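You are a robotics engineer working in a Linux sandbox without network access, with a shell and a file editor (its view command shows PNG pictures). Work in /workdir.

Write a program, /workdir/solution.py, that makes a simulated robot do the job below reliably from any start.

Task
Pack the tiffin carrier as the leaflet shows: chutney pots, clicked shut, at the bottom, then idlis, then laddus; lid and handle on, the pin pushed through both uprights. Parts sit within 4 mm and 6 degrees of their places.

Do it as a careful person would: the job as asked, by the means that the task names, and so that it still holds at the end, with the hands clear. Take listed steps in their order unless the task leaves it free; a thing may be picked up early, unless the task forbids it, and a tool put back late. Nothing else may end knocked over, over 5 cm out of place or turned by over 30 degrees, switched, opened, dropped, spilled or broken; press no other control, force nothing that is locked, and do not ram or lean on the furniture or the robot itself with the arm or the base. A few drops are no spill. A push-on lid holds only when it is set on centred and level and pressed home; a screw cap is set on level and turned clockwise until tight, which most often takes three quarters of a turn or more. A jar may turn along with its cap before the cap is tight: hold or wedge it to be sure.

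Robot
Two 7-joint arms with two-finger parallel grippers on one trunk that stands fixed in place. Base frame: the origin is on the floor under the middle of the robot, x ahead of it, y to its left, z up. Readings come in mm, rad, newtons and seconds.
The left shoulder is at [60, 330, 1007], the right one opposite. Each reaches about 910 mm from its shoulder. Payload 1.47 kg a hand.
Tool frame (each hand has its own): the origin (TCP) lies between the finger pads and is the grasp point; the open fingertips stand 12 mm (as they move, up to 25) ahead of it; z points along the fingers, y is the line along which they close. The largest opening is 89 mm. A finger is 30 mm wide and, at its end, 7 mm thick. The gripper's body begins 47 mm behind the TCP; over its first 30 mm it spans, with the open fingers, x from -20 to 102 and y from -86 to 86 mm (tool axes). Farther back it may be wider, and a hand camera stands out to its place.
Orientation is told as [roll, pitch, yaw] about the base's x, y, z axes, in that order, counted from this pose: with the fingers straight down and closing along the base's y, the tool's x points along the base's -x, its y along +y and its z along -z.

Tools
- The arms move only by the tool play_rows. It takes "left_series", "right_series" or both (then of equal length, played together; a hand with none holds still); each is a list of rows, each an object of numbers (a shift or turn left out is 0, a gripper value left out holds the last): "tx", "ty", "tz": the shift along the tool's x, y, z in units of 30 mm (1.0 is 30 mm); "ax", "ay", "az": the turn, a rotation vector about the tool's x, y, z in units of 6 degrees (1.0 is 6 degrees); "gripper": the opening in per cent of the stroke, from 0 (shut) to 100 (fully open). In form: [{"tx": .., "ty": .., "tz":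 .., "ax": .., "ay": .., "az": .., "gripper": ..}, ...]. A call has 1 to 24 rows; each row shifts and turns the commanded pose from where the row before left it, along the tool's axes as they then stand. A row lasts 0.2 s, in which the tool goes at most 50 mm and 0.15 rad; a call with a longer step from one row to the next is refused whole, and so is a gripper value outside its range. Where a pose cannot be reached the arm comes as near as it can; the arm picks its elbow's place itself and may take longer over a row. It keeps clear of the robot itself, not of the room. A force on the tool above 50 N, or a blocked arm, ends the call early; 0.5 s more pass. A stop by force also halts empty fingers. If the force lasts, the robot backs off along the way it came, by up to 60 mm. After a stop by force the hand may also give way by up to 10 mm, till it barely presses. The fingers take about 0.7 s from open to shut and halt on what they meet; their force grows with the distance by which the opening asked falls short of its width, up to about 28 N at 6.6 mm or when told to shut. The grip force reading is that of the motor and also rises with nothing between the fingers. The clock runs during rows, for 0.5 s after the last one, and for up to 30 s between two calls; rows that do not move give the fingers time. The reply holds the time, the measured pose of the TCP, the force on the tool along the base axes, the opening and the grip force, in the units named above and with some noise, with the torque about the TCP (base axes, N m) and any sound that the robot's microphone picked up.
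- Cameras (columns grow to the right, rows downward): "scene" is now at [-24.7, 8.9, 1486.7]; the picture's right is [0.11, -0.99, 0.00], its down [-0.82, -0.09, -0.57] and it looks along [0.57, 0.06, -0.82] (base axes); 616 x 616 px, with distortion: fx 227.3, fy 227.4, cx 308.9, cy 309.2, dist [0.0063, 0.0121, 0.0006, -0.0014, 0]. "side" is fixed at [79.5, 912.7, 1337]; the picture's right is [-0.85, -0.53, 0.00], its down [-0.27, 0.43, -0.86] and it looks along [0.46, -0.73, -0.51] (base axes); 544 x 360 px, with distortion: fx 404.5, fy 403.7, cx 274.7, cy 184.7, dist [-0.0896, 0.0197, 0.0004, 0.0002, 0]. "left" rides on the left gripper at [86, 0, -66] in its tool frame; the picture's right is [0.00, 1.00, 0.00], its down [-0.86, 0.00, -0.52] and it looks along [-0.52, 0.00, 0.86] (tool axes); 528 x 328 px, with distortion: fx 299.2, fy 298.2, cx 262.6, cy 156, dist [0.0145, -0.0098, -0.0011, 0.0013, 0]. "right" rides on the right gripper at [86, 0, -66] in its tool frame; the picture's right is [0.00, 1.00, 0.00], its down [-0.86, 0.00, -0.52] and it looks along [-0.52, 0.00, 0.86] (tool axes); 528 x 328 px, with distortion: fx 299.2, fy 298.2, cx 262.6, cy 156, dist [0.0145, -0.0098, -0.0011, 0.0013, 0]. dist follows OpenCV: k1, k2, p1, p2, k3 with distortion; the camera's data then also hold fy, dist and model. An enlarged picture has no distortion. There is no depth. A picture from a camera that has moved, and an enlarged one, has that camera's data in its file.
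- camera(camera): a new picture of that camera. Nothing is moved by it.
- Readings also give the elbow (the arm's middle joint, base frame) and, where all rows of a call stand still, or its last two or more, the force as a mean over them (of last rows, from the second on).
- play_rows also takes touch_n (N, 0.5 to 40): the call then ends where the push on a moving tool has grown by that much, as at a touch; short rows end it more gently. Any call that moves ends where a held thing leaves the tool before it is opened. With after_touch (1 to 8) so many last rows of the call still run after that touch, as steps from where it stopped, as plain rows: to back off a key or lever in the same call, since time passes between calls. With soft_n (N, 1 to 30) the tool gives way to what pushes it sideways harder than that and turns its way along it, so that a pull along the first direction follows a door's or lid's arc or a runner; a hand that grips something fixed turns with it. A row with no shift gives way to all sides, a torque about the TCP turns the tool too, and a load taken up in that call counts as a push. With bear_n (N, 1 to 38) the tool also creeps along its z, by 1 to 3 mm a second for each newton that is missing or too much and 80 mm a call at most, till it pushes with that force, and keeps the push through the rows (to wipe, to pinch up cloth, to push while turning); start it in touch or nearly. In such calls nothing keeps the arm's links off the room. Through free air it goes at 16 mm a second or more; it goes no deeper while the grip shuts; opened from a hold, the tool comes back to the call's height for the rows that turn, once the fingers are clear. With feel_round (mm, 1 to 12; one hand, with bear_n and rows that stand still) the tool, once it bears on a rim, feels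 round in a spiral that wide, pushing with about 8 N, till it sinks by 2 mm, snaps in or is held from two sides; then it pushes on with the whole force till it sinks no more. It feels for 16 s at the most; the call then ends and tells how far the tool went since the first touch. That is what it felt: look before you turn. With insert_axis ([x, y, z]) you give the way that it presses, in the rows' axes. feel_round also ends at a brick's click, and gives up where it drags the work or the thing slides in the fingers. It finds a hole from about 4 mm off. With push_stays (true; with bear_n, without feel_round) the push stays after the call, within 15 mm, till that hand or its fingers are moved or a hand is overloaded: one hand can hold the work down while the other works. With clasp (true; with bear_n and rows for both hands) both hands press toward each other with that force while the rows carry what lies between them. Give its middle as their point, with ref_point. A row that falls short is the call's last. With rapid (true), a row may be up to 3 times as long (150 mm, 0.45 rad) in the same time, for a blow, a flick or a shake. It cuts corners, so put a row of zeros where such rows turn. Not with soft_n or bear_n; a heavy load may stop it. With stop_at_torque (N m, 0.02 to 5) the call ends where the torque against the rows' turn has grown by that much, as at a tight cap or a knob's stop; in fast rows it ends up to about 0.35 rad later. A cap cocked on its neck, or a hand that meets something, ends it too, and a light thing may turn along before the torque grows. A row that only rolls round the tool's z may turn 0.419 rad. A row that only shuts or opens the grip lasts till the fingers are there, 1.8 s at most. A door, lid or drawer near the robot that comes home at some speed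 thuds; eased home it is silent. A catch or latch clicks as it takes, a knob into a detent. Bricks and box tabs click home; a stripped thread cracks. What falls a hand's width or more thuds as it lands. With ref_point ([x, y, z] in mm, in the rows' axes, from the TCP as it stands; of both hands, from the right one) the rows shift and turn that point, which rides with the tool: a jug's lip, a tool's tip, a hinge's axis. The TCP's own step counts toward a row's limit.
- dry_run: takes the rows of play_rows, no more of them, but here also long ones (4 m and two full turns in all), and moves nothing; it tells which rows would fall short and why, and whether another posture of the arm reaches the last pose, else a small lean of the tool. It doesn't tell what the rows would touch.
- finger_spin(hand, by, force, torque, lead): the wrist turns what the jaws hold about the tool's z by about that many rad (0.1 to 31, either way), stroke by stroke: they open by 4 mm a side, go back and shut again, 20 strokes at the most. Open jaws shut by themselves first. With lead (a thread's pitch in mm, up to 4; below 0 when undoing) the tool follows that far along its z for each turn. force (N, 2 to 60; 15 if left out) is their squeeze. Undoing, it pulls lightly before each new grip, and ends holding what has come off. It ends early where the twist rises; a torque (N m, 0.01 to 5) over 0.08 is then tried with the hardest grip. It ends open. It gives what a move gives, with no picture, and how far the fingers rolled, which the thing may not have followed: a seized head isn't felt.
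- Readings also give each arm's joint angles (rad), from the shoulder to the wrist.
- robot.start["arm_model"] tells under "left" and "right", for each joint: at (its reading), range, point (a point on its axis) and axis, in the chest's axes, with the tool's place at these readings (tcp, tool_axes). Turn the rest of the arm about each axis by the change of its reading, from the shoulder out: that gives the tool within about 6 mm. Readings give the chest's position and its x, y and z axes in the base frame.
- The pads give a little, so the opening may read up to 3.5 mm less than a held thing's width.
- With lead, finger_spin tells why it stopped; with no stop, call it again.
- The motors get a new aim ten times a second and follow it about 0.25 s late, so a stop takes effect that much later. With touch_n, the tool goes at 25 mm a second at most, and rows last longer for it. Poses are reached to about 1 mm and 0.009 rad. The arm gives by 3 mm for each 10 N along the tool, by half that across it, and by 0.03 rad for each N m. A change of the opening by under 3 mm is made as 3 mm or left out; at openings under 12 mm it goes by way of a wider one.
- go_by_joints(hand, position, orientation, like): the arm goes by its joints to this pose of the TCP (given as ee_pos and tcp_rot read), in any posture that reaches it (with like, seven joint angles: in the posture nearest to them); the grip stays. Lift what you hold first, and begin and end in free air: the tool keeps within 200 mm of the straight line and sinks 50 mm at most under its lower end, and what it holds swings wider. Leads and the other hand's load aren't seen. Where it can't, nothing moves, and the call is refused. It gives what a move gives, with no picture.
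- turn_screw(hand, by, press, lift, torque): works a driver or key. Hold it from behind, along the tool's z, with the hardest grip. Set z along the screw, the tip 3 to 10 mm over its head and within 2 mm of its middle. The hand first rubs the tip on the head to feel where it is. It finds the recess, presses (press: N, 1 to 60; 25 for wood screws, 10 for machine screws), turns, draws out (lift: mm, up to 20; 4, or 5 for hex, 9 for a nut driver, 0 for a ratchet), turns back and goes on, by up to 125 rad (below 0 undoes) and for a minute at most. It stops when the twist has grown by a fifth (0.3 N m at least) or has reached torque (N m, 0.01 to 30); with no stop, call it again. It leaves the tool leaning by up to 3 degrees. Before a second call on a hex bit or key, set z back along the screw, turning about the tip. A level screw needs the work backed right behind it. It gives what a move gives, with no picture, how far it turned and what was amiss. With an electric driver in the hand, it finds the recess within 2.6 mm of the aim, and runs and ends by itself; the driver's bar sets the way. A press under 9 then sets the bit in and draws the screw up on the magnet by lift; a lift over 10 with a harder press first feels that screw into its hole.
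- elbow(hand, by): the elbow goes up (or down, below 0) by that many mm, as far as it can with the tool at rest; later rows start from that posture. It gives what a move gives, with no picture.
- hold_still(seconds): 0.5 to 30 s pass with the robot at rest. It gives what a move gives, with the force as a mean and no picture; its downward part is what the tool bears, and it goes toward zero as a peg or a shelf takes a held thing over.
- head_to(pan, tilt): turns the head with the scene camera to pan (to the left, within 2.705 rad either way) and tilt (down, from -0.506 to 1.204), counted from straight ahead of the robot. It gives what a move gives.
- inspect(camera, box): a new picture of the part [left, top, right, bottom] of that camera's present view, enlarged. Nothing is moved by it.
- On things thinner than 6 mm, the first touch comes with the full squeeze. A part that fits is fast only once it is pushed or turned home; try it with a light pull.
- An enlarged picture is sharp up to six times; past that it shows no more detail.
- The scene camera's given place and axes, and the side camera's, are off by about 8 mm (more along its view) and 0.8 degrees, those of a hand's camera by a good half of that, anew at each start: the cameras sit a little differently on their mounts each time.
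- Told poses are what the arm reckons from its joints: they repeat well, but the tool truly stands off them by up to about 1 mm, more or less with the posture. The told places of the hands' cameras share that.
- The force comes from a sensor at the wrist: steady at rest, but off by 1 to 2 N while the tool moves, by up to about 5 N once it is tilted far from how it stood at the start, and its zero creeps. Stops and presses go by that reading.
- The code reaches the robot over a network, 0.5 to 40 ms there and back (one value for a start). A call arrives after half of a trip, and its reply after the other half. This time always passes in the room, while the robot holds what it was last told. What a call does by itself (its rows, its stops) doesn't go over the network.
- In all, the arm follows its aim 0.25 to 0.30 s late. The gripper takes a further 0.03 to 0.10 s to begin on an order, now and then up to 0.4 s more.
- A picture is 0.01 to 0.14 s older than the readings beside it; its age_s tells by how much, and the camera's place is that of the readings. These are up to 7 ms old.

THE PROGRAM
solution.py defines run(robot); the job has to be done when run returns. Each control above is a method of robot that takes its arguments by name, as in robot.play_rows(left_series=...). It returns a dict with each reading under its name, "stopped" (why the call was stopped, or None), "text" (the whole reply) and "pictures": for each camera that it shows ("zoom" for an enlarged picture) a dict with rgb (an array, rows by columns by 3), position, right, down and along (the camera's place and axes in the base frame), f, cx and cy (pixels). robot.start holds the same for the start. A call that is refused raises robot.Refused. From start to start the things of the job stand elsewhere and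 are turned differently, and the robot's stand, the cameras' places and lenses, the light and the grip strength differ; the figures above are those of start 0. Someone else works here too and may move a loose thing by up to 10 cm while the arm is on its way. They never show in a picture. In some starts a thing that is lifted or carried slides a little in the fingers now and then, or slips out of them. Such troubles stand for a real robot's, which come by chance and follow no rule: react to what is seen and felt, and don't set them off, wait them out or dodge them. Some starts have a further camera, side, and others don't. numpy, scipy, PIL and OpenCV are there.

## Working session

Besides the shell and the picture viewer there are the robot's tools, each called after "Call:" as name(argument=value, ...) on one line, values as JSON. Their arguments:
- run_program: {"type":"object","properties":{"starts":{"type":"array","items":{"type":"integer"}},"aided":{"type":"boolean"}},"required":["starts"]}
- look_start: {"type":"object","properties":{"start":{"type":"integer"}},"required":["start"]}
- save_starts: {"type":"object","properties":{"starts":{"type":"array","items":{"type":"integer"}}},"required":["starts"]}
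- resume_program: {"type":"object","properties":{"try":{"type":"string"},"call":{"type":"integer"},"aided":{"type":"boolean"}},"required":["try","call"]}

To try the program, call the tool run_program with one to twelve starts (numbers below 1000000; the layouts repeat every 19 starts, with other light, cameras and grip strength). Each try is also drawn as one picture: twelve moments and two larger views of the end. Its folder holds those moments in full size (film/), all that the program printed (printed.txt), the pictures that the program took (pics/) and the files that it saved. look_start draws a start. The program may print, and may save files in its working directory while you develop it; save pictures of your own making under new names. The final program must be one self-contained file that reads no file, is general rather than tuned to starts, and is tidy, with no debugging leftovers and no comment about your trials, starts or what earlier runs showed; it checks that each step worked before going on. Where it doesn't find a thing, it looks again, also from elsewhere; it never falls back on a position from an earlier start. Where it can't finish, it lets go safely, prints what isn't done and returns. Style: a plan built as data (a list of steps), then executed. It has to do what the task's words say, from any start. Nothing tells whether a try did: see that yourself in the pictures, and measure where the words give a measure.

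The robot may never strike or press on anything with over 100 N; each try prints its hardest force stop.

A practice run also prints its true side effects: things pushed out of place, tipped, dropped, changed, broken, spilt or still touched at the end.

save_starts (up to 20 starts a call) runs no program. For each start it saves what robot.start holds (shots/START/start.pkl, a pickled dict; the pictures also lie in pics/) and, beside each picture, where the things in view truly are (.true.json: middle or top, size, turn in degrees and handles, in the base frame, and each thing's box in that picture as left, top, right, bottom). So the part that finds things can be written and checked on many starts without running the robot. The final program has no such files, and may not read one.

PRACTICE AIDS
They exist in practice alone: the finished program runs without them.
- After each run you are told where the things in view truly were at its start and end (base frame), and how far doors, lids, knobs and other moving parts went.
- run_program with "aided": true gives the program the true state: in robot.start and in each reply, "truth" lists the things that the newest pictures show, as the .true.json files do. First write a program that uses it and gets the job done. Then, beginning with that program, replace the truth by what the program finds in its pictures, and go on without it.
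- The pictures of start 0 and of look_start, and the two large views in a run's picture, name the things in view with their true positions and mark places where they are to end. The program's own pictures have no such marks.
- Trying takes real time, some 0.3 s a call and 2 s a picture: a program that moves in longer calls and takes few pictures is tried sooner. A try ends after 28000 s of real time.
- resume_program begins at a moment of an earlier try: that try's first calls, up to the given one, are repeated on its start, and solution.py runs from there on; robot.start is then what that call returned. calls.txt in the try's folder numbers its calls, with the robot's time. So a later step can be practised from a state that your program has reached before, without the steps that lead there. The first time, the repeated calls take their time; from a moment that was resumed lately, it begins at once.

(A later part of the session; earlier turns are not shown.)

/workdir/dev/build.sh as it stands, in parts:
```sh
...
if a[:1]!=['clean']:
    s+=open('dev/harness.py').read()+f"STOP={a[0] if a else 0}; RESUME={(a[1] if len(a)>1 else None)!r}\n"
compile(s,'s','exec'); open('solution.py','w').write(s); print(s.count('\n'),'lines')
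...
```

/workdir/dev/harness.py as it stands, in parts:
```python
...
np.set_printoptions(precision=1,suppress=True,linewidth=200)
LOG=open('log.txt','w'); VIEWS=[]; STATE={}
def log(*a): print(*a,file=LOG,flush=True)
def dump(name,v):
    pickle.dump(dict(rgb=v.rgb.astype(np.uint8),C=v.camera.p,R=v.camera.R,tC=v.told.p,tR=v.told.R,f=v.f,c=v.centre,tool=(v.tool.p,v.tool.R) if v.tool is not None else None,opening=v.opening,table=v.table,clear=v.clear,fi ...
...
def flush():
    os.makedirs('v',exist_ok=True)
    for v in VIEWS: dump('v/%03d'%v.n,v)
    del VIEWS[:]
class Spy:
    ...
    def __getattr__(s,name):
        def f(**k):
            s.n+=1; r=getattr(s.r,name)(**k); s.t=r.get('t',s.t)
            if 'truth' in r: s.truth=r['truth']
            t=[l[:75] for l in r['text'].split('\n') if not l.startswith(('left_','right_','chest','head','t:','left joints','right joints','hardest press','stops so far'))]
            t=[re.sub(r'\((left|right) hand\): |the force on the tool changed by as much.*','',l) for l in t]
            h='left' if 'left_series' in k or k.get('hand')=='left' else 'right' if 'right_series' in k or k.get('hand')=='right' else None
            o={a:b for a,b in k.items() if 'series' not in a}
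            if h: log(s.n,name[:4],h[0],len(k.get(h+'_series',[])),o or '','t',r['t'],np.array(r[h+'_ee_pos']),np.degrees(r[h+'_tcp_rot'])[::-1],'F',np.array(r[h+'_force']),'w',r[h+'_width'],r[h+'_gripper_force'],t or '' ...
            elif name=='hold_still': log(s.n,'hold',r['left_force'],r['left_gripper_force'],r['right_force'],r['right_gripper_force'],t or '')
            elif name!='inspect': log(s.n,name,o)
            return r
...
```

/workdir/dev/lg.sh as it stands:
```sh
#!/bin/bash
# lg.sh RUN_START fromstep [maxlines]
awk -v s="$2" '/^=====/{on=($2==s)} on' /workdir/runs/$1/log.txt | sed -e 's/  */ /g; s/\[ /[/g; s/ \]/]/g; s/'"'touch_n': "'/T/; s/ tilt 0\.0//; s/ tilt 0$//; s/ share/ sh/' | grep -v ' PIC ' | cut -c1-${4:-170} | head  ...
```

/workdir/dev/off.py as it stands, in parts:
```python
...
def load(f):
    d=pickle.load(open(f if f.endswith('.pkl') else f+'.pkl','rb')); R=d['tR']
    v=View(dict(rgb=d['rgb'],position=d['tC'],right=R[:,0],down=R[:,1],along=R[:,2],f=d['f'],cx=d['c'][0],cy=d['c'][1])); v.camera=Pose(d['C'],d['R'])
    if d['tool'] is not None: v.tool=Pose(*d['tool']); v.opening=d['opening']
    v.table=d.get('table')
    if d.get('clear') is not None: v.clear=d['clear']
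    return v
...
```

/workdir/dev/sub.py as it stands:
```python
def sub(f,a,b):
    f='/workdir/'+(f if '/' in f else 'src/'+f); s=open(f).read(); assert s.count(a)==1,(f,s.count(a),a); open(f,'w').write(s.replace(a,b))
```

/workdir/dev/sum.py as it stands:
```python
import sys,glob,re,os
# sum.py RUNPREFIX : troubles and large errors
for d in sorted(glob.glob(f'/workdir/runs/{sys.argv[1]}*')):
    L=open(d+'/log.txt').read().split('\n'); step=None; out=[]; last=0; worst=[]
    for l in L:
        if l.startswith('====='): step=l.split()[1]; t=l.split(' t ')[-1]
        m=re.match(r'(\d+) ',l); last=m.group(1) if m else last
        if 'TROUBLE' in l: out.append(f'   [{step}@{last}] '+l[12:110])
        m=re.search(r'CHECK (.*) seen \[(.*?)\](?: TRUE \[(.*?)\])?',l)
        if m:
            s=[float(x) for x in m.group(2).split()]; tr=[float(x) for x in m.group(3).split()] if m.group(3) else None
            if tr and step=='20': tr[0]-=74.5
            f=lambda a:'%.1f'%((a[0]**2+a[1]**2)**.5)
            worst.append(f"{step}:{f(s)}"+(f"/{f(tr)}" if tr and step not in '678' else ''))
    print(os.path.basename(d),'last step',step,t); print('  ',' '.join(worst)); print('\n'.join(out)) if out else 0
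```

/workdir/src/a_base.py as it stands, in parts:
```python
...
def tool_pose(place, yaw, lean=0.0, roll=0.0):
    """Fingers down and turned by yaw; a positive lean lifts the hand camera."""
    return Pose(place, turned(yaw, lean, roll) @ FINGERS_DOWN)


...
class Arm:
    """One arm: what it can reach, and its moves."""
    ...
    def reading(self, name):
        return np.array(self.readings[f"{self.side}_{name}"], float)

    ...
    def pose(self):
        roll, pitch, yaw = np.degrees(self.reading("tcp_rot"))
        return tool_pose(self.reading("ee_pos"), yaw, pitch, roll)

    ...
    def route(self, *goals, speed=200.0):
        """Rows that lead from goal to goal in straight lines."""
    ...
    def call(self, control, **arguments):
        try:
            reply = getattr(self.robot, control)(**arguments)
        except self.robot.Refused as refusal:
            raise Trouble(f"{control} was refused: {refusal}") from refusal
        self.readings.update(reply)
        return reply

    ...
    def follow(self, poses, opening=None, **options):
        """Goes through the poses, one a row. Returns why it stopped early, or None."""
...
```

Call:
run_program(starts=[38,39,40,41,42,43,44,45], aided=true)

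```text
start 38: the program ran to its end; ended at 980 s after 598 calls; force stops 0; side effects: none; picture: runs/035_start38/film.png
truly, at the start (base frame, mm): tiffin carrier frame middle [632.0, 66.0, 830.0], turned -94.0 degrees; tiffin tin middle [727.0, 236.0, 764.0], turned -114.0 degrees; tiffin tin middle [700.0, 453.0, 764.0], turned -94.0 degrees; tiffin tin middle [532.0, 516.0, 764.0], turned 103.0 degrees; green chutney pot middle [510.0, 304.0, 755.0], turned 73.0 degrees; small idli middle [739.0, -88.0, 755.0], turned -74.0 degrees; boondi laddu middle [670.0, -113.0, 761.0], turned -74.0 degrees; green chutney pot middle [536.0, 184.0, 755.0], turned 71.0 degrees; small idli middle [760.0, -162.0, 755.0], turned -74.0 degrees; boondi laddu middle [690.0, -182.0, 761.0], turned -74.0 degrees; green chutney pot middle [498.0, 88.0, 755.0], turned -150.0 degrees; small idli middle [782.0, -236.0, 755.0], turned -74.0 degrees; boondi laddu middle [710.0, -251.0, 761.0], turned -74.0 degrees; tiffin lid middle [482.0, -44.0, 749.0], turned 0.0 degrees; tiffin handle middle [455.0, -383.0, 769.0], turned -8.0 degrees; tiffin locking pin middle [496.0, -232.0, 756.0], turned -169.0 degrees
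truly, at the end (base frame, mm): tiffin carrier frame middle [528.0, 102.0, 830.0], turned -92.0 degrees; tiffin tin middle [527.0, 102.0, 768.0], turned -92.0 degrees; tiffin tin middle [527.0, 104.0, 812.0], turned 88.0 degrees; tiffin tin middle [527.0, 102.0, 856.0], turned 89.0 degrees; green chutney pot middle [513.0, 77.0, 763.0], turned 132.0 degrees; small idli middle [557.0, 104.0, 803.0], turned -109.0 degrees; boondi laddu middle [551.0, 101.0, 854.0], turned -74.0 degrees; green chutney pot middle [514.0, 127.0, 763.0], turned 25.0 degrees; small idli middle [512.0, 130.0, 803.0], turned 47.0 degrees; boondi laddu middle [514.0, 123.0, 854.0], turned -25.0 degrees; green chutney pot middle [557.0, 102.0, 763.0], turned -91.0 degrees; small idli middle [511.0, 78.0, 803.0], turned -157.0 degrees; boondi laddu middle [514.0, 81.0, 854.0], turned 94.0 degrees; tiffin lid middle [528.0, 102.0, 884.0], turned 179.0 degrees; tiffin handle middle [528.0, 103.0, 923.0], turned 88.0 degrees; tiffin locking pin middle [527.0, 94.0, 901.0], turned 178.0 degrees
click on cap 1: the cap does not go down into its place
pack idli 2: the fingers did not find the idli
pack idli 2: the idli does not go down into its place
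pack idli 2: the fingers did not find the idli
pack idli 2: the fingers did not find the idli
The carrier is packed.

start 39: the program ran to its end; ended at 951 s after 527 calls; force stops 0; side effects: none; picture: runs/035_start39/film.png
truly, at the start (base frame, mm): tiffin carrier frame middle [677.0, 117.0, 830.0], turned 176.0 degrees; tiffin tin middle [738.0, 301.0, 764.0], turned 12.0 degrees; tiffin tin middle [786.0, 507.0, 764.0], turned -108.0 degrees; tiffin tin middle [521.0, 490.0, 764.0], turned 101.0 degrees; green chutney pot middle [598.0, 315.0, 755.0], turned -78.0 degrees; small idli middle [771.0, -41.0, 755.0], turned -82.0 degrees; boondi laddu middle [699.0, -56.0, 761.0], turned -82.0 degrees; green chutney pot middle [614.0, 233.0, 755.0], turned -58.0 degrees; small idli middle [781.0, -118.0, 755.0], turned -82.0 degrees; boondi laddu middle [709.0, -128.0, 761.0], turned -82.0 degrees; green chutney pot middle [544.0, 116.0, 755.0], turned 3.0 degrees; small idli middle [792.0, -194.0, 755.0], turned -82.0 degrees; boondi laddu middle [719.0, -199.0, 761.0], turned -82.0 degrees; tiffin lid middle [505.0, 9.0, 749.0], turned -96.0 degrees; tiffin handle middle [568.0, -282.0, 769.0], turned 106.0 degrees; tiffin locking pin middle [469.0, -177.0, 756.0], turned 168.0 degrees
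truly, at the end (base frame, mm): tiffin carrier frame middle [628.0, 57.0, 830.0], turned 90.0 degrees; tiffin tin middle [627.0, 57.0, 768.0], turned 90.0 degrees; tiffin tin middle [627.0, 57.0, 856.0], turned -89.0 degrees; tiffin tin middle [629.0, 56.0, 812.0], turned -90.0 degrees; green chutney pot middle [612.0, 32.0, 763.0], turned -17.0 degrees; small idli middle [613.0, 82.0, 803.0], turned 13.0 degrees; boondi laddu middle [653.0, 57.0, 854.0], turned -111.0 degrees; green chutney pot middle [614.0, 82.0, 763.0], turned -102.0 degrees; small idli middle [615.0, 31.0, 803.0], turned -47.0 degrees; boondi laddu middle [614.0, 79.0, 854.0], turned 84.0 degrees; green chutney pot middle [657.0, 56.0, 763.0], turned 64.0 degrees; small idli middle [658.0, 56.0, 803.0], turned -72.0 degrees; boondi laddu middle [615.0, 36.0, 854.0], turned 4.0 degrees; tiffin lid middle [628.0, 56.0, 884.0], turned 115.0 degrees; tiffin handle middle [627.0, 58.0, 923.0], turned -90.0 degrees; tiffin locking pin middle [627.0, 49.0, 901.0], turned 180.0 degrees
push the pin through: the left hand was stopped on its way: the arm fell short
push the pin through: the left hand was stopped on its way: the arm fell short
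push the pin through: the left hand was stopped on its way: the arm fell short
push the pin through: the pin sits 3.6 mm from its place
push the pin through: the right hand was stopped on its way: stopped in row 19 (right hand): the arm was blocked (forearm on something outside); the commanded pose is now the measured one
Not done: push the pin through; clear the hands

start 40: the program crashed; ended at 815 s after 470 calls; force stops 0; side effects: none; picture: runs/035_start40/film.png
truly, at the start (base frame, mm): tiffin carrier frame middle [706.0, 133.0, 830.0], turned 157.0 degrees; tiffin tin middle [684.0, 308.0, 764.0], turned -78.0 degrees; tiffin tin middle [657.0, 524.0, 764.0], turned -130.0 degrees; tiffin tin middle [462.0, 561.0, 764.0], turned -30.0 degrees; green chutney pot middle [550.0, 340.0, 755.0], turned -113.0 degrees; small idli middle [714.0, -6.0, 755.0], turned -88.0 degrees; boondi laddu middle [641.0, -14.0, 761.0], turned -88.0 degrees; green chutney pot middle [502.0, 258.0, 755.0], turned -58.0 degrees; small idli middle [717.0, -83.0, 755.0], turned -88.0 degrees; boondi laddu middle [644.0, -86.0, 761.0], turned -88.0 degrees; green chutney pot middle [558.0, 184.0, 755.0], turned -8.0 degrees; small idli middle [720.0, -160.0, 755.0], turned -88.0 degrees; boondi laddu middle [647.0, -157.0, 761.0], turned -88.0 degrees; tiffin lid middle [498.0, 30.0, 749.0], turned -95.0 degrees; tiffin handle middle [651.0, -275.0, 769.0], turned -179.0 degrees; tiffin locking pin middle [504.0, -252.0, 756.0], turned 177.0 degrees
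truly, at the end (base frame, mm): tiffin carrier frame middle [606.0, 103.0, 830.0], turned 88.0 degrees; tiffin tin middle [607.0, 104.0, 768.0], turned 88.0 degrees; tiffin tin middle [607.0, 104.0, 812.0], turned -92.0 degrees; tiffin tin middle [606.0, 103.0, 856.0], turned 88.0 degrees; green chutney pot middle [590.0, 79.0, 763.0], turned -55.0 degrees; small idli middle [635.0, 104.0, 803.0], turned -73.0 degrees; boondi laddu middle [631.0, 101.0, 854.0], turned -2.0 degrees; green chutney pot middle [595.0, 131.0, 763.0], turned -105.0 degrees; small idli middle [593.0, 131.0, 803.0], turned 49.0 degrees; boondi laddu middle [593.0, 124.0, 854.0], turned 28.0 degrees; green chutney pot middle [638.0, 103.0, 763.0], turned 52.0 degrees; small idli middle [591.0, 78.0, 803.0], turned 94.0 degrees; boondi laddu middle [594.0, 83.0, 854.0], turned -157.0 degrees; tiffin lid middle [607.0, 102.0, 884.0], turned 99.0 degrees; tiffin handle middle [651.0, -275.0, 769.0], turned -179.0 degrees; tiffin locking pin middle [504.0, -252.0, 756.0], turned 177.0 degrees
click on cap 3: the fingers did not close on the cap
put tin 2 in the frame: the tin is not in the fingers as it should be
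put the handle on: the right hand was stopped on its way: stopped in row 14 (right hand): the arm was blocked (forearm on something outside); the commanded pose is now the measured one
put the handle on: the right hand was stopped on its way: stopped in row 13 (right hand): the arm was blocked (forearm on something outside); the commanded pose is now the measured one
put the handle on: the right hand was stopped on its way: stopped in row 14 (right hand): the arm was blocked (forearm on something outside); the commanded pose is now the measured one
put the handle on: the right hand was stopped on its way: stopped in row 12 (right hand): the arm was blocked (forearm on something outside); the commanded pose is now the measured one
put the handle on: the right hand was stopped on its way: stopped in row 11 (right hand): the arm was blocked (forearm on something outside); the commanded pose is now the measured one
Not done: put the handle on; push the pin through; clear the hands
Traceback (most recent call last):
  File "solution.py", line 2033, in run
    return _run(robot)
  File "solution.py", line 1939, in run
    job.recover()
    ~~~~~~~~~~~^^
  File "solution.py", line 1700, in recover
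    self._survey()
    ~~~~~~~~~~~~^^
  File "solution.py", line 1566, in _survey
    self._park(arm)
    ~~~~~~~~~~^^^^^
  File "solution.py", line 1498, in _park
    arm.drive(self._flight(arm, goal))
    ~~~~~~~~~^^^^^^^^^^^^^^^^^^^^^^^^^
  File "solution.py", line 254, in drive
    raise Trouble(f"the {self.side} hand was stopped on its way: {stopped}")
<run_path>.Trouble: the right hand was stopped on its way: stopped in row 2 (right hand): the arm was blocked; the commanded pose is now the measured one

start 41: the program crashed; ended at 849 s after 526 calls; force stops 0; side effects: none; picture: runs/035_start41/film.png
truly, at the start (base frame, mm): tiffin carrier frame middle [492.0, 125.0, 830.0], turned 2.0 degrees; tiffin tin middle [547.0, 268.0, 764.0], turned 176.0 degrees; tiffin tin middle [653.0, 436.0, 764.0], turned 179.0 degrees; tiffin tin middle [321.0, 561.0, 764.0], turned -38.0 degrees; green chutney pot middle [495.0, 396.0, 755.0], turned -41.0 degrees; small idli middle [622.0, -32.0, 755.0], turned -86.0 degrees; boondi laddu middle [549.0, -42.0, 761.0], turned -86.0 degrees; green chutney pot middle [424.0, 307.0, 755.0], turned -98.0 degrees; small idli middle [627.0, -109.0, 755.0], turned -86.0 degrees; boondi laddu middle [554.0, -114.0, 761.0], turned -86.0 degrees; green chutney pot middle [340.0, 186.0, 755.0], turned 51.0 degrees; small idli middle [632.0, -186.0, 755.0], turned -86.0 degrees; boondi laddu middle [559.0, -185.0, 761.0], turned -86.0 degrees; tiffin lid middle [349.0, 2.0, 749.0], turned -3.0 degrees; tiffin handle middle [507.0, -293.0, 769.0], turned 177.0 degrees; tiffin locking pin middle [246.0, -133.0, 756.0], turned 176.0 degrees
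truly, at the end (base frame, mm): tiffin carrier frame middle [494.0, 127.0, 830.0], turned 89.0 degrees; tiffin tin middle [494.0, 126.0, 768.0], turned 90.0 degrees; tiffin tin middle [495.0, 128.0, 812.0], turned -90.0 degrees; tiffin tin middle [493.0, 127.0, 856.0], turned -91.0 degrees; green chutney pot middle [480.0, 100.0, 763.0], turned 8.0 degrees; small idli middle [525.0, 128.0, 803.0], turned -108.0 degrees; boondi laddu middle [518.0, 127.0, 854.0], turned -109.0 degrees; green chutney pot middle [480.0, 152.0, 763.0], turned -158.0 degrees; small idli middle [480.0, 154.0, 803.0], turned 47.0 degrees; boondi laddu middle [482.0, 147.0, 854.0], turned -153.0 degrees; green chutney pot middle [525.0, 126.0, 763.0], turned -143.0 degrees; small idli middle [481.0, 103.0, 803.0], turned -48.0 degrees; boondi laddu middle [482.0, 107.0, 854.0], turned -12.0 degrees; tiffin lid middle [494.0, 127.0, 884.0], turned -168.0 degrees; tiffin handle middle [507.0, -293.0, 769.0], turned 177.0 degrees; tiffin locking pin middle [246.0, -133.0, 756.0], turned 176.0 degrees
click on cap 3: the cap does not go down into its place
put the lid on: the lid is not seen in its place
put the lid on: no lid was found
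put the lid on: no lid was found
put the lid on: the right hand was stopped on its way: stopped in row 12 (right hand): the arm was blocked; the commanded pose is now the measured one
put the lid on: the right hand was stopped on its way: stopped in row 3 (right hand): the arm was blocked (upper arm on something outside); the commanded pose is now the measured one
Not done: put the lid on; put the handle on; push the pin through; clear the hands
Traceback (most recent call last):
  File "solution.py", line 2033, in run
    return _run(robot)
  File "solution.py", line 1939, in run
    job.recover()
    ~~~~~~~~~~~^^
  File "solution.py", line 1700, in recover
    self._survey()
    ~~~~~~~~~~~~^^
  File "solution.py", line 1566, in _survey
    self._park(arm)
    ~~~~~~~~~~^^^^^
  File "solution.py", line 1498, in _park
    arm.drive(self._flight(arm, goal))
    ~~~~~~~~~^^^^^^^^^^^^^^^^^^^^^^^^^
  File "solution.py", line 254, in drive
    raise Trouble(f"the {self.side} hand was stopped on its way: {stopped}")
<run_path>.Trouble: the right hand was stopped on its way: stopped in row 4 (right hand): the arm was blocked (upper arm on something outside); the commanded pose is now the measured one

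start 42: the program ran to its end; ended at 983 s after 579 calls; force stops 0; side effects: none; picture: runs/035_start42/film.png
truly, at the start (base frame, mm): tiffin carrier frame middle [704.0, 22.0, 830.0], turned 153.0 degrees; tiffin tin middle [731.0, 223.0, 764.0], turned 93.0 degrees; tiffin tin middle [729.0, 453.0, 764.0], turned 3.0 degrees; tiffin tin middle [541.0, 356.0, 764.0], turned -155.0 degrees; green chutney pot middle [619.0, 231.0, 755.0], turned -86.0 degrees; small idli middle [718.0, -120.0, 755.0], turned -91.0 degrees; boondi laddu middle [645.0, -123.0, 761.0], turned -91.0 degrees; green chutney pot middle [572.0, 135.0, 755.0], turned -83.0 degrees; small idli middle [716.0, -197.0, 755.0], turned -91.0 degrees; boondi laddu middle [643.0, -195.0, 761.0], turned -91.0 degrees; green chutney pot middle [576.0, 48.0, 755.0], turned -84.0 degrees; small idli middle [715.0, -274.0, 755.0], turned -91.0 degrees; boondi laddu middle [642.0, -267.0, 761.0], turned -91.0 degrees; tiffin lid middle [473.0, -81.0, 749.0], turned -37.0 degrees; tiffin handle middle [640.0, -422.0, 769.0], turned 42.0 degrees; tiffin locking pin middle [495.0, -282.0, 756.0], turned -167.0 degrees
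truly, at the end (base frame, mm): tiffin carrier frame middle [562.0, 39.0, 830.0], turned 91.0 degrees; tiffin tin middle [561.0, 39.0, 768.0], turned 90.0 degrees; tiffin tin middle [562.0, 38.0, 856.0], turned -90.0 degrees; tiffin tin middle [562.0, 40.0, 812.0], turned 90.0 degrees; green chutney pot middle [547.0, 12.0, 763.0], turned -25.0 degrees; small idli middle [591.0, 40.0, 803.0], turned -143.0 degrees; boondi laddu middle [586.0, 38.0, 854.0], turned -109.0 degrees; green chutney pot middle [546.0, 64.0, 763.0], turned -51.0 degrees; small idli middle [547.0, 66.0, 803.0], turned 49.0 degrees; boondi laddu middle [550.0, 60.0, 854.0], turned -131.0 degrees; green chutney pot middle [591.0, 40.0, 763.0], turned -55.0 degrees; small idli middle [548.0, 16.0, 803.0], turned -155.0 degrees; boondi laddu middle [551.0, 17.0, 854.0], turned -46.0 degrees; tiffin lid middle [561.0, 39.0, 884.0], turned 143.0 degrees; tiffin handle middle [562.0, 39.0, 923.0], turned 90.0 degrees; tiffin locking pin middle [562.0, 32.0, 901.0], turned -180.0 degrees
pack idli 2: the idli is not where it was
push the pin through: the pin sits 3.3 mm from its place
push the pin through: no pin was found
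push the pin through: the pin is not where it was
push the pin through: no pin was found
push the pin through: no pin was found
Not done: push the pin through; clear the hands

start 43: the program ran to its end; ended at 613 s after 401 calls; force stops 0; side effects: none; picture: runs/035_start43/film.png
truly, at the start (base frame, mm): tiffin carrier frame middle [625.0, 24.0, 830.0], turned -72.0 degrees; tiffin tin middle [587.0, 258.0, 764.0], turned -83.0 degrees; tiffin tin middle [604.0, 440.0, 764.0], turned -54.0 degrees; tiffin tin middle [420.0, 398.0, 764.0], turned -107.0 degrees; green chutney pot middle [478.0, 219.0, 755.0], turned -83.0 degrees; small idli middle [626.0, -140.0, 755.0], turned -72.0 degrees; boondi laddu middle [558.0, -167.0, 761.0], turned -72.0 degrees; green chutney pot middle [498.0, 117.0, 755.0], turned -34.0 degrees; small idli middle [650.0, -213.0, 755.0], turned -72.0 degrees; boondi laddu middle [581.0, -236.0, 761.0], turned -72.0 degrees; green chutney pot middle [444.0, 41.0, 755.0], turned -101.0 degrees; small idli middle [674.0, -286.0, 755.0], turned -72.0 degrees; boondi laddu middle [604.0, -304.0, 761.0], turned -72.0 degrees; tiffin lid middle [417.0, -88.0, 749.0], turned -11.0 degrees; tiffin handle middle [442.0, -288.0, 769.0], turned -99.0 degrees; tiffin locking pin middle [372.0, -271.0, 756.0], turned -179.0 degrees
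truly, at the end (base frame, mm): tiffin carrier frame middle [590.0, 8.0, 830.0], turned -91.0 degrees; tiffin tin middle [589.0, 8.0, 768.0], turned 89.0 degrees; tiffin tin middle [604.0, 440.0, 764.0], turned -54.0 degrees; tiffin tin middle [420.0, 398.0, 764.0], turned -107.0 degrees; green chutney pot middle [574.0, -22.0, 763.0], turned -2.0 degrees; small idli middle [626.0, -140.0, 755.0], turned -72.0 degrees; boondi laddu middle [558.0, -167.0, 761.0], turned -72.0 degrees; green chutney pot middle [618.0, 6.0, 763.0], turned 117.0 degrees; small idli middle [650.0, -213.0, 755.0], turned -72.0 degrees; boondi laddu middle [581.0, -236.0, 761.0], turned -72.0 degrees; green chutney pot middle [572.0, 24.0, 763.0], turned -122.0 degrees; small idli middle [674.0, -286.0, 755.0], turned -72.0 degrees; boondi laddu middle [604.0, -304.0, 761.0], turned -72.0 degrees; tiffin lid middle [417.0, -88.0, 749.0], turned -11.0 degrees; tiffin handle middle [442.0, -288.0, 769.0], turned -99.0 degrees; tiffin locking pin middle [372.0, -271.0, 756.0], turned -179.0 degrees
click on cap 2: the cap does not click shut
click on cap 2: the cap does not go down into its place
click on cap 2: the cap does not go down into its place
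click on cap 2: the cap does not go down into its place
click on cap 2: the cap does not go down into its place
Not done: click on cap 2; click on cap 3; stand the carrier within reach of the tray; put tin 2 in the frame; pack idli 1; pack idli 2; pack idli 3; put tin 3 in the frame; pack laddu 1; pack laddu 2; pack laddu 3; put the lid on; put the handle on; push the pin through; clear the hands

start 44: the program ran to its end; ended at 900 s after 524 calls; force stops 0; side effects: none; picture: runs/035_start44/film.png
truly, at the start (base frame, mm): tiffin carrier frame middle [562.0, 43.0, 830.0], turned 87.0 degrees; tiffin tin middle [580.0, 225.0, 764.0], turned -26.0 degrees; tiffin tin middle [645.0, 413.0, 764.0], turned -57.0 degrees; tiffin tin middle [440.0, 415.0, 764.0], turned 103.0 degrees; green chutney pot middle [458.0, 102.0, 755.0], turned -1.0 degrees; small idli middle [577.0, -94.0, 755.0], turned -93.0 degrees; boondi laddu middle [504.0, -95.0, 761.0], turned -93.0 degrees; green chutney pot middle [363.0, 143.0, 755.0], turned -2.0 degrees; small idli middle [573.0, -170.0, 755.0], turned -93.0 degrees; boondi laddu middle [500.0, -167.0, 761.0], turned -93.0 degrees; green chutney pot middle [459.0, 38.0, 755.0], turned -84.0 degrees; small idli middle [569.0, -247.0, 755.0], turned -93.0 degrees; boondi laddu middle [496.0, -239.0, 761.0], turned -93.0 degrees; tiffin lid middle [368.0, -86.0, 749.0], turned 87.0 degrees; tiffin handle middle [693.0, -311.0, 769.0], turned -90.0 degrees; tiffin locking pin middle [375.0, -281.0, 756.0], turned -160.0 degrees
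truly, at the end (base frame, mm): tiffin carrier frame middle [566.0, 47.0, 830.0], turned 82.0 degrees; tiffin tin middle [566.0, 46.0, 768.0], turned -98.0 degrees; tiffin tin middle [566.0, 46.0, 812.0], turned -97.0 degrees; tiffin tin middle [567.0, 48.0, 856.0], turned -98.0 degrees; green chutney pot middle [554.0, 72.0, 763.0], turned -40.0 degrees; small idli middle [595.0, 42.0, 803.0], turned 101.0 degrees; boondi laddu middle [591.0, 44.0, 854.0], turned 101.0 degrees; green chutney pot middle [549.0, 22.0, 763.0], turned 82.0 degrees; small idli middle [555.0, 73.0, 803.0], turned -176.0 degrees; boondi laddu middle [558.0, 70.0, 854.0], turned -160.0 degrees; green chutney pot middle [596.0, 42.0, 763.0], turned -136.0 degrees; small idli middle [548.0, 22.0, 803.0], turned -55.0 degrees; boondi laddu middle [552.0, 28.0, 854.0], turned -55.0 degrees; tiffin lid middle [566.0, 48.0, 884.0], turned 110.0 degrees; tiffin handle middle [567.0, 48.0, 923.0], turned 82.0 degrees; tiffin locking pin middle [565.0, 38.0, 901.0], turned 172.0 degrees
put tin 1 in the frame: the tin sits 3.1 mm from its place
click on cap 1: the cap slipped from the fingers
put the handle on: the right hand was stopped on its way: stopped in row 5 (right hand): the held thing left the tool; the commanded pose is now the measured one
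push the pin through: the left hand was stopped on its way: the arm fell short
The carrier is packed.

start 45: the program ran to its end; ended at 259 s after 135 calls; force stops 0; side effects: none; picture: runs/035_start45/film.png
truly, at the start (base frame, mm): tiffin carrier frame middle [619.0, 103.0, 830.0], turned 140.0 degrees; tiffin tin middle [580.0, 296.0, 764.0], turned 133.0 degrees; tiffin tin middle [634.0, 500.0, 764.0], turned -60.0 degrees; tiffin tin middle [358.0, 444.0, 764.0], turned 83.0 degrees; green chutney pot middle [413.0, 298.0, 755.0], turned -133.0 degrees; small idli middle [619.0, -72.0, 755.0], turned -87.0 degrees; boondi laddu middle [546.0, -81.0, 761.0], turned -87.0 degrees; green chutney pot middle [396.0, 225.0, 755.0], turned -81.0 degrees; small idli middle [622.0, -149.0, 755.0], turned -87.0 degrees; boondi laddu middle [550.0, -153.0, 761.0], turned -87.0 degrees; green chutney pot middle [470.0, 142.0, 755.0], turned 0.0 degrees; small idli middle [626.0, -226.0, 755.0], turned -87.0 degrees; boondi laddu middle [553.0, -225.0, 761.0], turned -87.0 degrees; tiffin lid middle [395.0, -34.0, 749.0], turned -155.0 degrees; tiffin handle middle [426.0, -238.0, 769.0], turned 64.0 degrees; tiffin locking pin middle [334.0, -223.0, 756.0], turned -179.0 degrees
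truly, at the end (base frame, mm): tiffin carrier frame middle [606.0, 109.0, 830.0], turned 86.0 degrees; tiffin tin middle [606.0, 109.0, 768.0], turned 86.0 degrees; tiffin tin middle [634.0, 500.0, 764.0], turned -60.0 degrees; tiffin tin middle [358.0, 444.0, 764.0], turned 83.0 degrees; green chutney pot middle [413.0, 298.0, 755.0], turned -133.0 degrees; small idli middle [619.0, -72.0, 755.0], turned -87.0 degrees; boondi laddu middle [546.0, -81.0, 761.0], turned -87.0 degrees; green chutney pot middle [396.0, 225.0, 755.0], turned -81.0 degrees; small idli middle [622.0, -149.0, 755.0], turned -87.0 degrees; boondi laddu middle [550.0, -153.0, 761.0], turned -87.0 degrees; green chutney pot middle [470.0, 142.0, 755.0], turned 0.0 degrees; small idli middle [626.0, -226.0, 755.0], turned -87.0 degrees; boondi laddu middle [553.0, -225.0, 761.0], turned -87.0 degrees; tiffin lid middle [395.0, -34.0, 749.0], turned -155.0 degrees; tiffin handle middle [426.0, -238.0, 769.0], turned 64.0 degrees; tiffin locking pin middle [334.0, -223.0, 756.0], turned -179.0 degrees
put tin 1 in the frame: the carrier is not where it was
put tin 1 in the frame: the tin sits 3.3 mm from its place
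put tin 1 in the frame: the tin is not in the fingers as it should be
put tin 1 in the frame: the tin is not where it was
put tin 1 in the frame: the tin is not in the fingers as it should be
Not done: put tin 1 in the frame; pack pot 1; pack pot 2; pack pot 3; click on cap 1; click on cap 2; click on cap 3; stand the carrier within reach of the tray; put tin 2 in the frame; pack idli 1; pack idli 2; pack idli 3; put tin 3 in the frame; pack laddu 1; pack laddu 2; pack laddu 3; put the lid on; put the handle on; push the pin through; clear the hands
```

```bash
cd /workdir; python3 dev/sum.py 035 | cut -c1-260; dev/lg.sh 035_start40 19 22 230
```

```text
035_start38 last step 21 971.8 cpu 100
   2:2.4/1.0 3:0.5/1.6 4:0.2/1.9 5:0.6/1.4 6:1.2 7:1.4 8:0.9 10:1.2/0.0 11:0.8/1.2 12:1.0/3.1 13:1.7/1.7 14:0.5/1.0 15:0.6/1.0 16:1.7/2.7 17:1.2/1.4 18:0.4/0.0 19:1.1/1.0 20:1.5/0.8
   [6@149] the cap does not go down into its place
   [12@304] the fingers did not find the idli
   [12@349] the idli does not go down into its place
   [12@375] the fingers did not find the idli
   [12@397] the fingers did not find the idli
035_start39 last step 20 709.3 cpu 66
   2:1.2/0.0 3:0.4/1.1 4:0.5/0.6 5:0.3/0.4 6:0.9 7:1.7 8:0.4 10:2.1/1.4 11:1.4/1.2 12:1.0/1.4 13:0.9/1.7 14:1.6/0.0 15:0.9/0.4 16:1.7/1.6 17:1.4/0.4 18:0.5/0.0 19:0.8/1.0 20:3.6/1.0
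   [20@421] the left hand was stopped on its way: the arm fell short
   [20@442] the left hand was stopped on its way: the arm fell short
   [20@464] the left hand was stopped on its way: the arm fell short
   [20@501] the pin sits 3.6 mm from its place
   [20@522] the right hand was stopped on its way: stopped in row 19 (right hand): the arm was blocked (forear
035_start40 last step 19 740.5 cpu 74
   2:2.0/1.0 3:0.5/1.4 4:1.7/2.5 5:1.6/1.3 6:1.1 7:2.5 8:1.2 10:2.5/2.2 11:2.3/2.0 12:0.8/2.7 13:0.7/0.5 14:2.1/1.0 15:0.1/0.2 16:0.8/1.9 17:1.5/1.5 18:0.1/1.4
   [8@179] the fingers did not close on the cap
   [10@217] the tin is not in the fingers as it should be
   [19@435] the right hand was stopped on its way: stopped in row 14 (right hand): the arm was blocked (forear
   [19@444] the right hand was stopped on its way: stopped in row 13 (right hand): the arm was blocked (forear
   [19@452] the right hand was stopped on its way: stopped in row 14 (right hand): the arm was blocked (forear
   [19@461] the right hand was stopped on its way: stopped in row 12 (right hand): the arm was blocked (forear
   [19@469] the right hand was stopped on its way: stopped in row 11 (right hand): the arm was blocked (forear
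   [19@470] the right hand was stopped on its way: stopped in row 2 (right hand): the arm was blocked; the com
035_start41 last step 18 687.3 cpu 62
   2:1.1/1.4 3:1.2/3.1 4:0.1/2.4 5:0.8/1.8 6:1.3 7:0.5 8:2.7 10:1.3/1.4 11:0.5/2.3 12:0.6/1.4 13:1.0/2.3 14:0.9/1.0 15:0.5/0.4 16:1.4/1.1 17:0.4/0.7 18:0.5/0.0
   [8@233] the cap does not go down into its place
   [18@453] the lid is not seen in its place
   [18@479] no lid was found
   [18@504] no lid was found
   [18@524] the right hand was stopped on its way: stopped in row 12 (right hand): the arm was blocked; the co
   [18@525] the right hand was stopped on its way: stopped in row 3 (right hand): the arm was blocked (upper a
   [18@526] the right hand was stopped on its way: stopped in row 4 (right hand): the arm was blocked (upper a
035_start42 last step 20 744.4 cpu 66
   2:1.1/1.0 3:0.4/1.1 4:1.2/1.1 5:1.0/1.9 6:1.1 7:2.3 8:1.0 10:1.6/1.0 11:1.4/1.5 12:1.6/1.9 13:0.4/2.6 14:1.1/1.4 15:0.3/1.4 16:1.3/0.5 17:1.6/1.2 18:0.6/1.0 19:0.2/0.0 20:3.3/7.7
   [12@285] the idli is not where it was
   [20@488] the pin sits 3.3 mm from its place
   [20@512] no pin was found
   [20@529] the pin is not where it was
   [20@553] no pin was found
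   [20@575] no pin was found
035_start43 last step 7 263.6 cpu 30
   2:2.3/2.2 3:0.8/2.4 4:1.3/0.6 5:0.3/2.5 6:1.4
   [7@193] the cap does not click shut
   [7@269] the cap does not go down into its place
   [7@310] the cap does not go down into its place
   [7@351] the cap does not go down into its place
   [7@392] the cap does not go down into its place
035_start44 last step 21 891.8 cpu 86
   2:3.1/2.2 2:2.1/2.0 3:1.1/2.0 4:0.4/2.1 5:1.1/2.1 6:1.8 7:0.5 8:0.7 10:1.6/1.0 11:0.7/1.7 12:0.5/1.1 13:1.5/1.7 14:0.5/1.4 15:0.6/2.2 16:0.3/1.6 17:1.5/1.5 18:0.5/1.0 19:0.1/1.4 20:2.1/1.4
   [2@83] the tin sits 3.1 mm from its place
   [6@162] the cap slipped from the fingers
   [19@454] the right hand was stopped on its way: stopped in row 5 (right hand): the held thing left the tool
   [20@486] the left hand was stopped on its way: the arm fell short
035_start45 last step 2 84.5 cpu 17
   2:3.3/1.4
   [2@59] the carrier is not where it was
   [2@84] the tin sits 3.3 mm from its place
   [2@98] the tin is not in the fingers as it should be
   [2@112] the tin is not where it was
   [2@126] the tin is not in the fingers as it should be
===== 19 put the handle on call 431 t 740.5 cpu 74
 plan handle [651.1 -275.1 740.1] ('right', array([-178.4, -10. , -10.]), array([88.7, -10. , -10.]), np.float64(3.7)) 0.0 s
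432 play l 13 t 743.8 [379.4 341.2 1198.7] [-120. 0.2 0.2] F [0.9 -0.4 -0.6] w 63.3 0.0 
433 play r 23 t 749.0 [602.5 101.4 992.6] [89. -10. -9.7] F [-0.1 0.1 0.5] w 59.8 0.0 
 fit lid [607.5 102. 875.1] yaw -166.2 d [-0.3 0.2 0.] sup 0.72 sh 0.93 ERR lid [0.5 0. 0.1] -85
 fit upright [606.7 103. 740.1] yaw -91.5 d [-0.6 1.1 0.] sup 0.53 sh 0.92 ERR frame [0.7 0. 0.1] 1
435 play r 20 t 752.4 [645.5 -220.3 972.] [168.8 -9.3 -10.6] F [-0.1 0. 0.4] w 38.1 0.0 ['the right forearm leant on something, up to 20 N', 'stopped in row 14 the arm was blocked (forearm on something o']
!!! TROUBLE the right hand was stopped on its way: stopped in row 14 (right hand): the arm was blocked (forearm on something outside); the commanded pose is now the measured one
436 play r 12 t 755.5 [379.7 -338.6 1201.] [119.2 -0.1 0.2] F [-0.1 0.3 0.7] w 38.1 0.0 ['the right forearm leant on something, up to 13 N']
437 elbo r 0 {'hand': 'right', 'by': 100.0} t 756.5 [380. -338.5 1200.5] [119.2 -0.1 0.3] F [0. 0.2 0.3] w 38.1 0.1 ['right hand out of reach, approached as far as the arm can: row 1']
438 elbo r 0 {'hand': 'right', 'by': 100.0} t 757.6 [379.8 -338.5 1200.9] [119.2 -0.1 0.2] F [-0.2 0.1 0.4] w 38.1 0.0 ['right hand out of reach, approached as far as the arm can: row 1']
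 fit lid [607.4 101.6 875.1] yaw -166.4 d [0.5 -0.4 0.] sup 0.73 sh 0.33 ERR lid [0.4 -0.4 0.1] -85
 fit upright [606.5 102.1 740.1] yaw -91.0 d [-0.1 -0.5 0.] sup 0.65 sh 0.49 ERR frame [0.5 -0.9 0.1] 1
 plan handle [651. -275.1 740.1] ('right', array([-178.4, -10. , -10.]), array([89., -10., -10.]), np.float64(3.7)) 0.0 s
442 play r 16 t 764.9 [603.9 101.7 992.1] [89.2 -9.9 -9.8] F [0.5 0.4 1.1] w 59.8 0.0 
 fit lid [607.7 102.3 875.1] yaw -166.0 d [-0.2 0.1 0.] sup 0.75 sh 0.93 ERR lid [0.7 0.3 0.1] -85
 fit upright [607. 103.3 740.1] yaw -91.4 d [0.1 0.5 0.] sup 0.50 sh 0.93 ERR frame [1. 0.3 0.1] 1
444 play r 20 t 768.0 [640.4 -188.7 973.3] [160.9 -9.5 -10.4] F [0.1 0.2 0.5] w 38.1 0.0 ['the right forearm leant on something, up to 31 N', 'stopped in row 13 the arm was blocked (forearm on something o']
!!! TROUBLE the right hand was stopped on its way: stopped in row 13 (right hand): the arm was blocked (forearm on something outside); the commanded pose is now the measured one
445 play r 12 t 771.1 [380.8 -340.2 1201.2] [119.9 0.1 0.2] F [0. 0.5 0.6] w 38.1 0.0 ['the right forearm leant on something, up to 16 N']
446 elbo r 0 {'hand': 'right', 'by': 100.0} t 772.5 [380.7 -340.6 1201.4] [119.9 0.1 0.2] F [0.3 0.1 0.3] w 38.1 0.1 ['right hand out of reach, approached as far as the arm can: row 1']
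 fit lid [607.4 101.5 875.1] yaw -166.3 d [0.3 -0.1 0.] sup 0.75 sh 0.33 ERR lid [0.4 -0.5 0.1] -85
```

View /workdir/runs/035_start40/film.png

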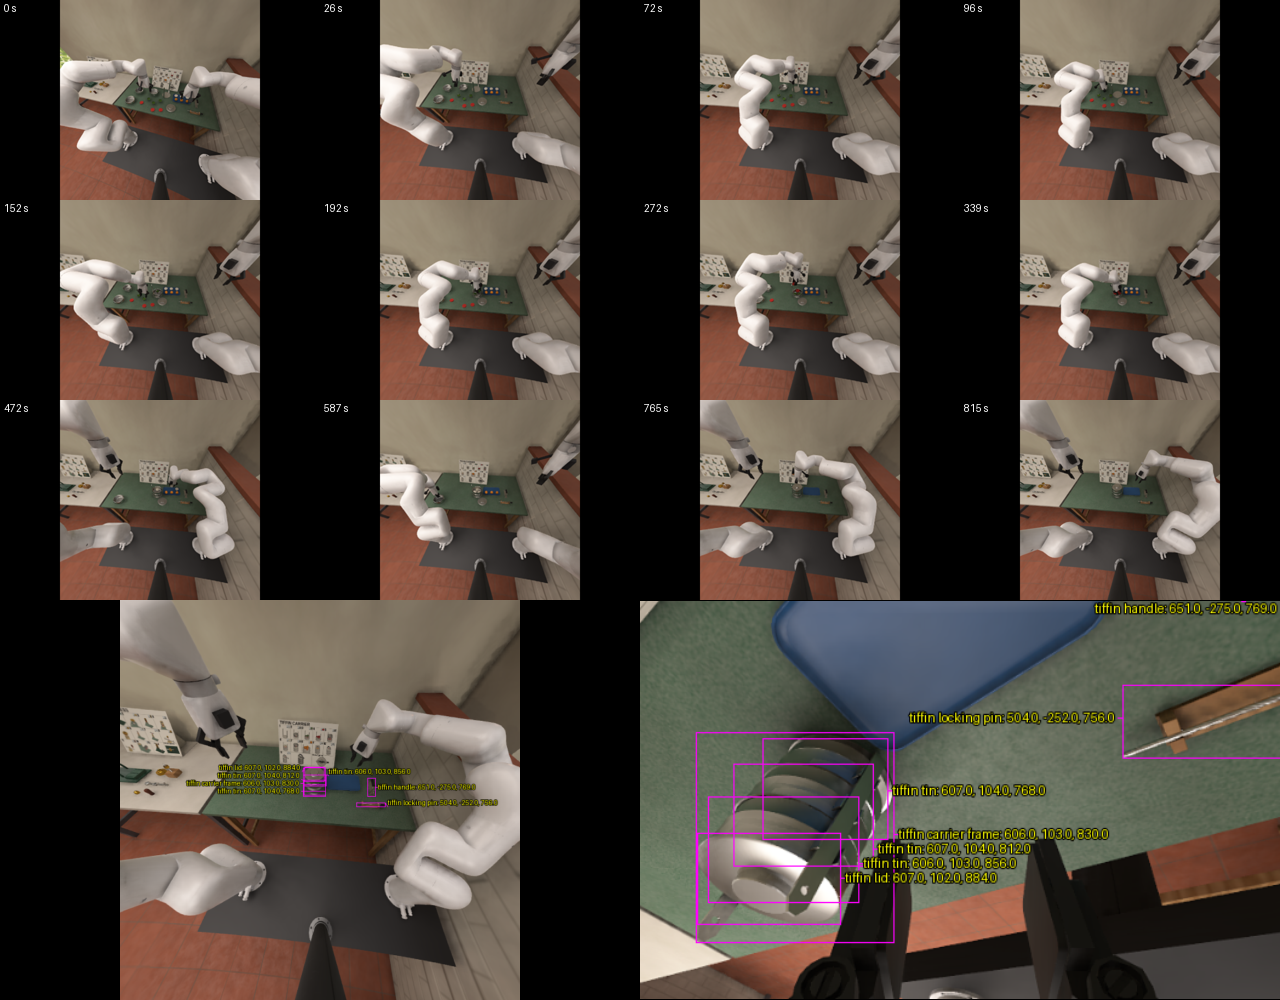

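```bash
cd /workdir; cat > /tmp/e.py <<'E'
exec(open('/workdir/dev/sub.py').read())
sub('dev/harness.py',"""            if h: log(s.n,name[:4]""","""            if h: KIN.append(dict(n=s.n,name=name,h=h,rows=k.get(h+'_series'),q=r[h+'_joint angles'],elbow=r[h+'_elbow'],p=r[h+'_ee_pos'],rot=r[h+'_tcp_rot'],stopped=r['stopped']))
            if h: log(s.n,name[:4]""")
sub('dev/harness.py',"""'w',r[h+'_width'],r[h+'_gripper_force'],t or '')""","""'w',r[h+'_width'],r[h+'_gripper_force'],'E%d,%d,%d'%tuple(r[h+'_elbow']),t or '')""")
sub('dev/harness.py',"""VIEWS=[]; STATE={}""","""VIEWS=[]; STATE={}; KIN=[]""")
sub('dev/harness.py',"""    del VIEWS[:]""","""    del VIEWS[:]; pickle.dump(dict(calls=KIN,start={k:v for k,v in STATE['job'].eyes.robot.start.items() if k!='pictures'}),open('kin.pkl','wb'))""")
E
python3 /tmp/e.py; python3 - <<'E'
import pickle,numpy as np
np.set_printoptions(precision=3,suppress=True,linewidth=200)
d=pickle.load(open('/workdir/shots/40/start.pkl','rb'))
for s in ('left','right'):
    m=d['arm_model'][s]
    for k,v in m.items(): print(s,k,np.array(v).tolist())
E
grep -h "leant\|blocked" runs/035*/log.txt | grep -v TROUBLE | sed -e 's/  */ /g; s/\[ /[/g; s/ \]/]/g' | cut -c1-200
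```

```text
left at [1.22348, -0.43511, -1.02468, 2.14745, -0.38868, 1.25472, -2.77088]
left range [[-3.05433, 3.05433], [-2.02458, 2.05949], [-3.05433, 3.05433], [-0.05236, 3.15905], [-3.05433, 3.05433], [-1.65806, 3.10669], [-3.05433, 3.05433]]
left point [[60.0, 330.0, 0.0], [60.0, 330.0, 0.0], [18.0, 446.1, 265.7], [68.6, 438.1, 277.2], [403.5, 339.8, 238.9], [403.5, 339.8, 238.9], [474.4, 312.4, 141.9]]
left axis [[0.0, 0.0, -1.0], [0.9403, 0.3404, 0.0], [0.1434, -0.3963, -0.9068], [0.2245, 0.9055, -0.3602], [-0.8862, 0.3435, 0.3109], [0.3614, 0.9324, -0.0001], [0.0001, 0.0, 1.0]]
left slides [False, False, False, False, False, False, False]
left tcp [474.3, 312.4, -7.9]
left tool_axes [[-1.0, -0.001, 0.0002], [-0.001, 1.0, 0.0], [-0.0001, 0.0, -1.0]]
right at [0.45518, -0.07069, 0.07383, 2.01376, 0.00541, 1.19904, -2.61468]
right range [[-3.05433, 3.05433], [-2.02458, 2.05949], [-3.05433, 3.05433], [-0.05236, 3.15905], [-3.05433, 3.05433], [-1.65806, 3.10669], [-3.05433, 3.05433]]
right point [[60.0, -330.0, 0.0], [60.0, -330.0, 0.0], [41.4, -339.1, 292.3], [86.6, -312.7, 296.0], [386.6, -137.7, 243.5], [386.6, -137.7, 243.5], [452.2, -99.5, 146.5]]
right axis [[0.0, 0.0, 1.0], [-0.4397, 0.8981, 0.0], [-0.0634, -0.031, 0.9975], [-0.5045, 0.8634, -0.0052], [0.8052, 0.4683, -0.3639], [-0.5028, 0.8644, -0.0002], [-0.0005, -0.0005, -1.0]]
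right slides [False, False, False, False, False, False, False]
right tcp [452.1, -99.6, -3.3]
right tool_axes [[-1.0, 0.0001, 0.0005], [0.0001, 1.0, -0.0005], [-0.0005, -0.0005, -1.0]]
522 play r 19 t 947.3 [727.9 -349.1 1023.7] [-130.2 21.6 0.5] F [0. 0.1 -0.1] w 88.8 0.1 ['the right forearm leant on something, up to 62 N', 'stopped in row 19 the arm was blocked (forearm on somethi
523 play r 12 t 950.3 [379.5 -340. 1200.] [-119.9 0. -0.1] F [0.1 0.1 -0.3] w 88.8 0.1 ['the right forearm leant on something, up to 23 N']
435 play r 20 t 752.4 [645.5 -220.3 972.] [168.8 -9.3 -10.6] F [-0.1 0. 0.4] w 38.1 0.0 ['the right forearm leant on something, up to 20 N', 'stopped in row 14 the arm was blocked (forearm on somethin
436 play r 12 t 755.5 [379.7 -338.6 1201.] [119.2 -0.1 0.2] F [-0.1 0.3 0.7] w 38.1 0.0 ['the right forearm leant on something, up to 13 N']
444 play r 20 t 768.0 [640.4 -188.7 973.3] [160.9 -9.5 -10.4] F [0.1 0.2 0.5] w 38.1 0.0 ['the right forearm leant on something, up to 31 N', 'stopped in row 13 the arm was blocked (forearm on somethi
445 play r 12 t 771.1 [380.8 -340.2 1201.2] [119.9 0.1 0.2] F [0. 0.5 0.6] w 38.1 0.0 ['the right forearm leant on something, up to 16 N']
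452 play r 20 t 783.5 [644.3 -210.8 971.8] [165.5 -9.6 -10.] F [0.1 0.1 0.5] w 38.1 0.0 ['the right forearm leant on something, up to 19 N', 'stopped in row 14 the arm was blocked (forearm on somethin
453 play r 12 t 786.5 [380.4 -339.6 1199.8] [119.9 0. 0.] F [0. 0.3 0.] w 38.1 0.1 ['the right forearm leant on something, up to 14 N']
461 play r 20 t 799.6 [637.5 -161.5 975.2] [154.4 -9.9 -10.4] F [0.1 0. 0.5] w 38.1 0.0 ['the right forearm leant on something, up to 25 N', 'stopped in row 12 the arm was blocked (forearm on somethin
462 play r 12 t 802.6 [378.2 -338.4 1200.4] [119.3 0.3 0.] F [0.2 0.1 0.5] w 38.1 0.1 ['the right forearm leant on something, up to 19 N']
469 play r 20 t 814.1 [633.4 -130.3 976.8] [146.3 -9.7 -10.1] F [0.2 0.1 0.5] w 38.1 0.0 ['the right forearm leant on something, up to 24 N', 'stopped in row 11 the arm was blocked (forearm on somethi
470 play r 12 t 815.0 [631. -132.8 978.3] [146.1 -9.6 -9.9] F [-0.1 0.1 0.6] w 38.1 0.0 ['the right forearm leant on something, up to 25 N', 'stopped in row 2 the arm was blocked; the commanded pose i
524 play r 18 t 844.3 [465.3 -350.6 1021.] [-169.6 21.8 0.] F [0. 1.1 -0.2] w 88.7 0.1 ['the right upper arm leant on something, up to 16 N', 'stopped in row 12 the arm was blocked; the commanded pose
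525 play r 10 t 846.4 [460.2 -353.9 1026.9] [-167.4 20.3 0.4] F [0.1 1.1 -0.2] w 88.7 0.1 ['the right upper arm leant on something, up to 60 N', 'stopped in row 3 the arm was blocked (upper arm on som
526 play r 9 t 848.6 [441.8 -354.5 1065.2] [-156.9 15.7 0.7] F [0. 1.4 -0.1] w 88.7 0.1 ['the right upper arm leant on something, up to 49 N', 'stopped in row 4 the arm was blocked (upper arm on somet
```

```bash
cd /workdir; cat src/a_base.py > solution.py; cat >> solution.py <<'E'

import pickle
def run(robot):
    readings=dict(robot.start); out=[]
    arm=Arm(robot,readings,'left'); rng=np.random.default_rng(1)
    def rec(kind): out.append(dict(kind=kind,q=arm.reading('joint angles'),elbow=arm.reading('elbow'),p=arm.pose.p,R=arm.pose.R,aim=(arm.aim.p,arm.aim.R)))
    rec('start')
    goals=[tool_pose([450,250,1100],120),tool_pose([450,250,1100],300),tool_pose([450,250,1100],80),tool_pose([600,100,1000],80,-10,-10),tool_pose([620,450,1000],180,-10,-10),
           tool_pose([380,340,1200],240),tool_pose([550,50,1000],90,0,0),tool_pose([550,50,1000],90,20,0),tool_pose([550,50,1000],180,20,0),tool_pose([550,50,1000],270,20,0),tool_pose([400,500,1000],270,0,0)]
    for k,g in enumerate(goals):
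        rows=arm.route(g); n=3 if k<9 else 24
        for i in range(0,len(rows),n):
            s=arm.follow(rows[i:i+n]); rec('move%d'%k)
            if s: print(k,i,s)
        if k in (2,4,6):
            for _ in range(2):
                r=arm.call('elbow',hand='left',by=100.); arm.aim=arm.pose; rec('elbow'); print([l for l in r['text'].split('\n') if not l.startswith(('left_','right_','chest','head'))])
    pickle.dump(dict(out=out,start={k:v for k,v in robot.start.items() if k!='pictures'}),open('kin.pkl','wb'))
E
```

```text
(no output)
```

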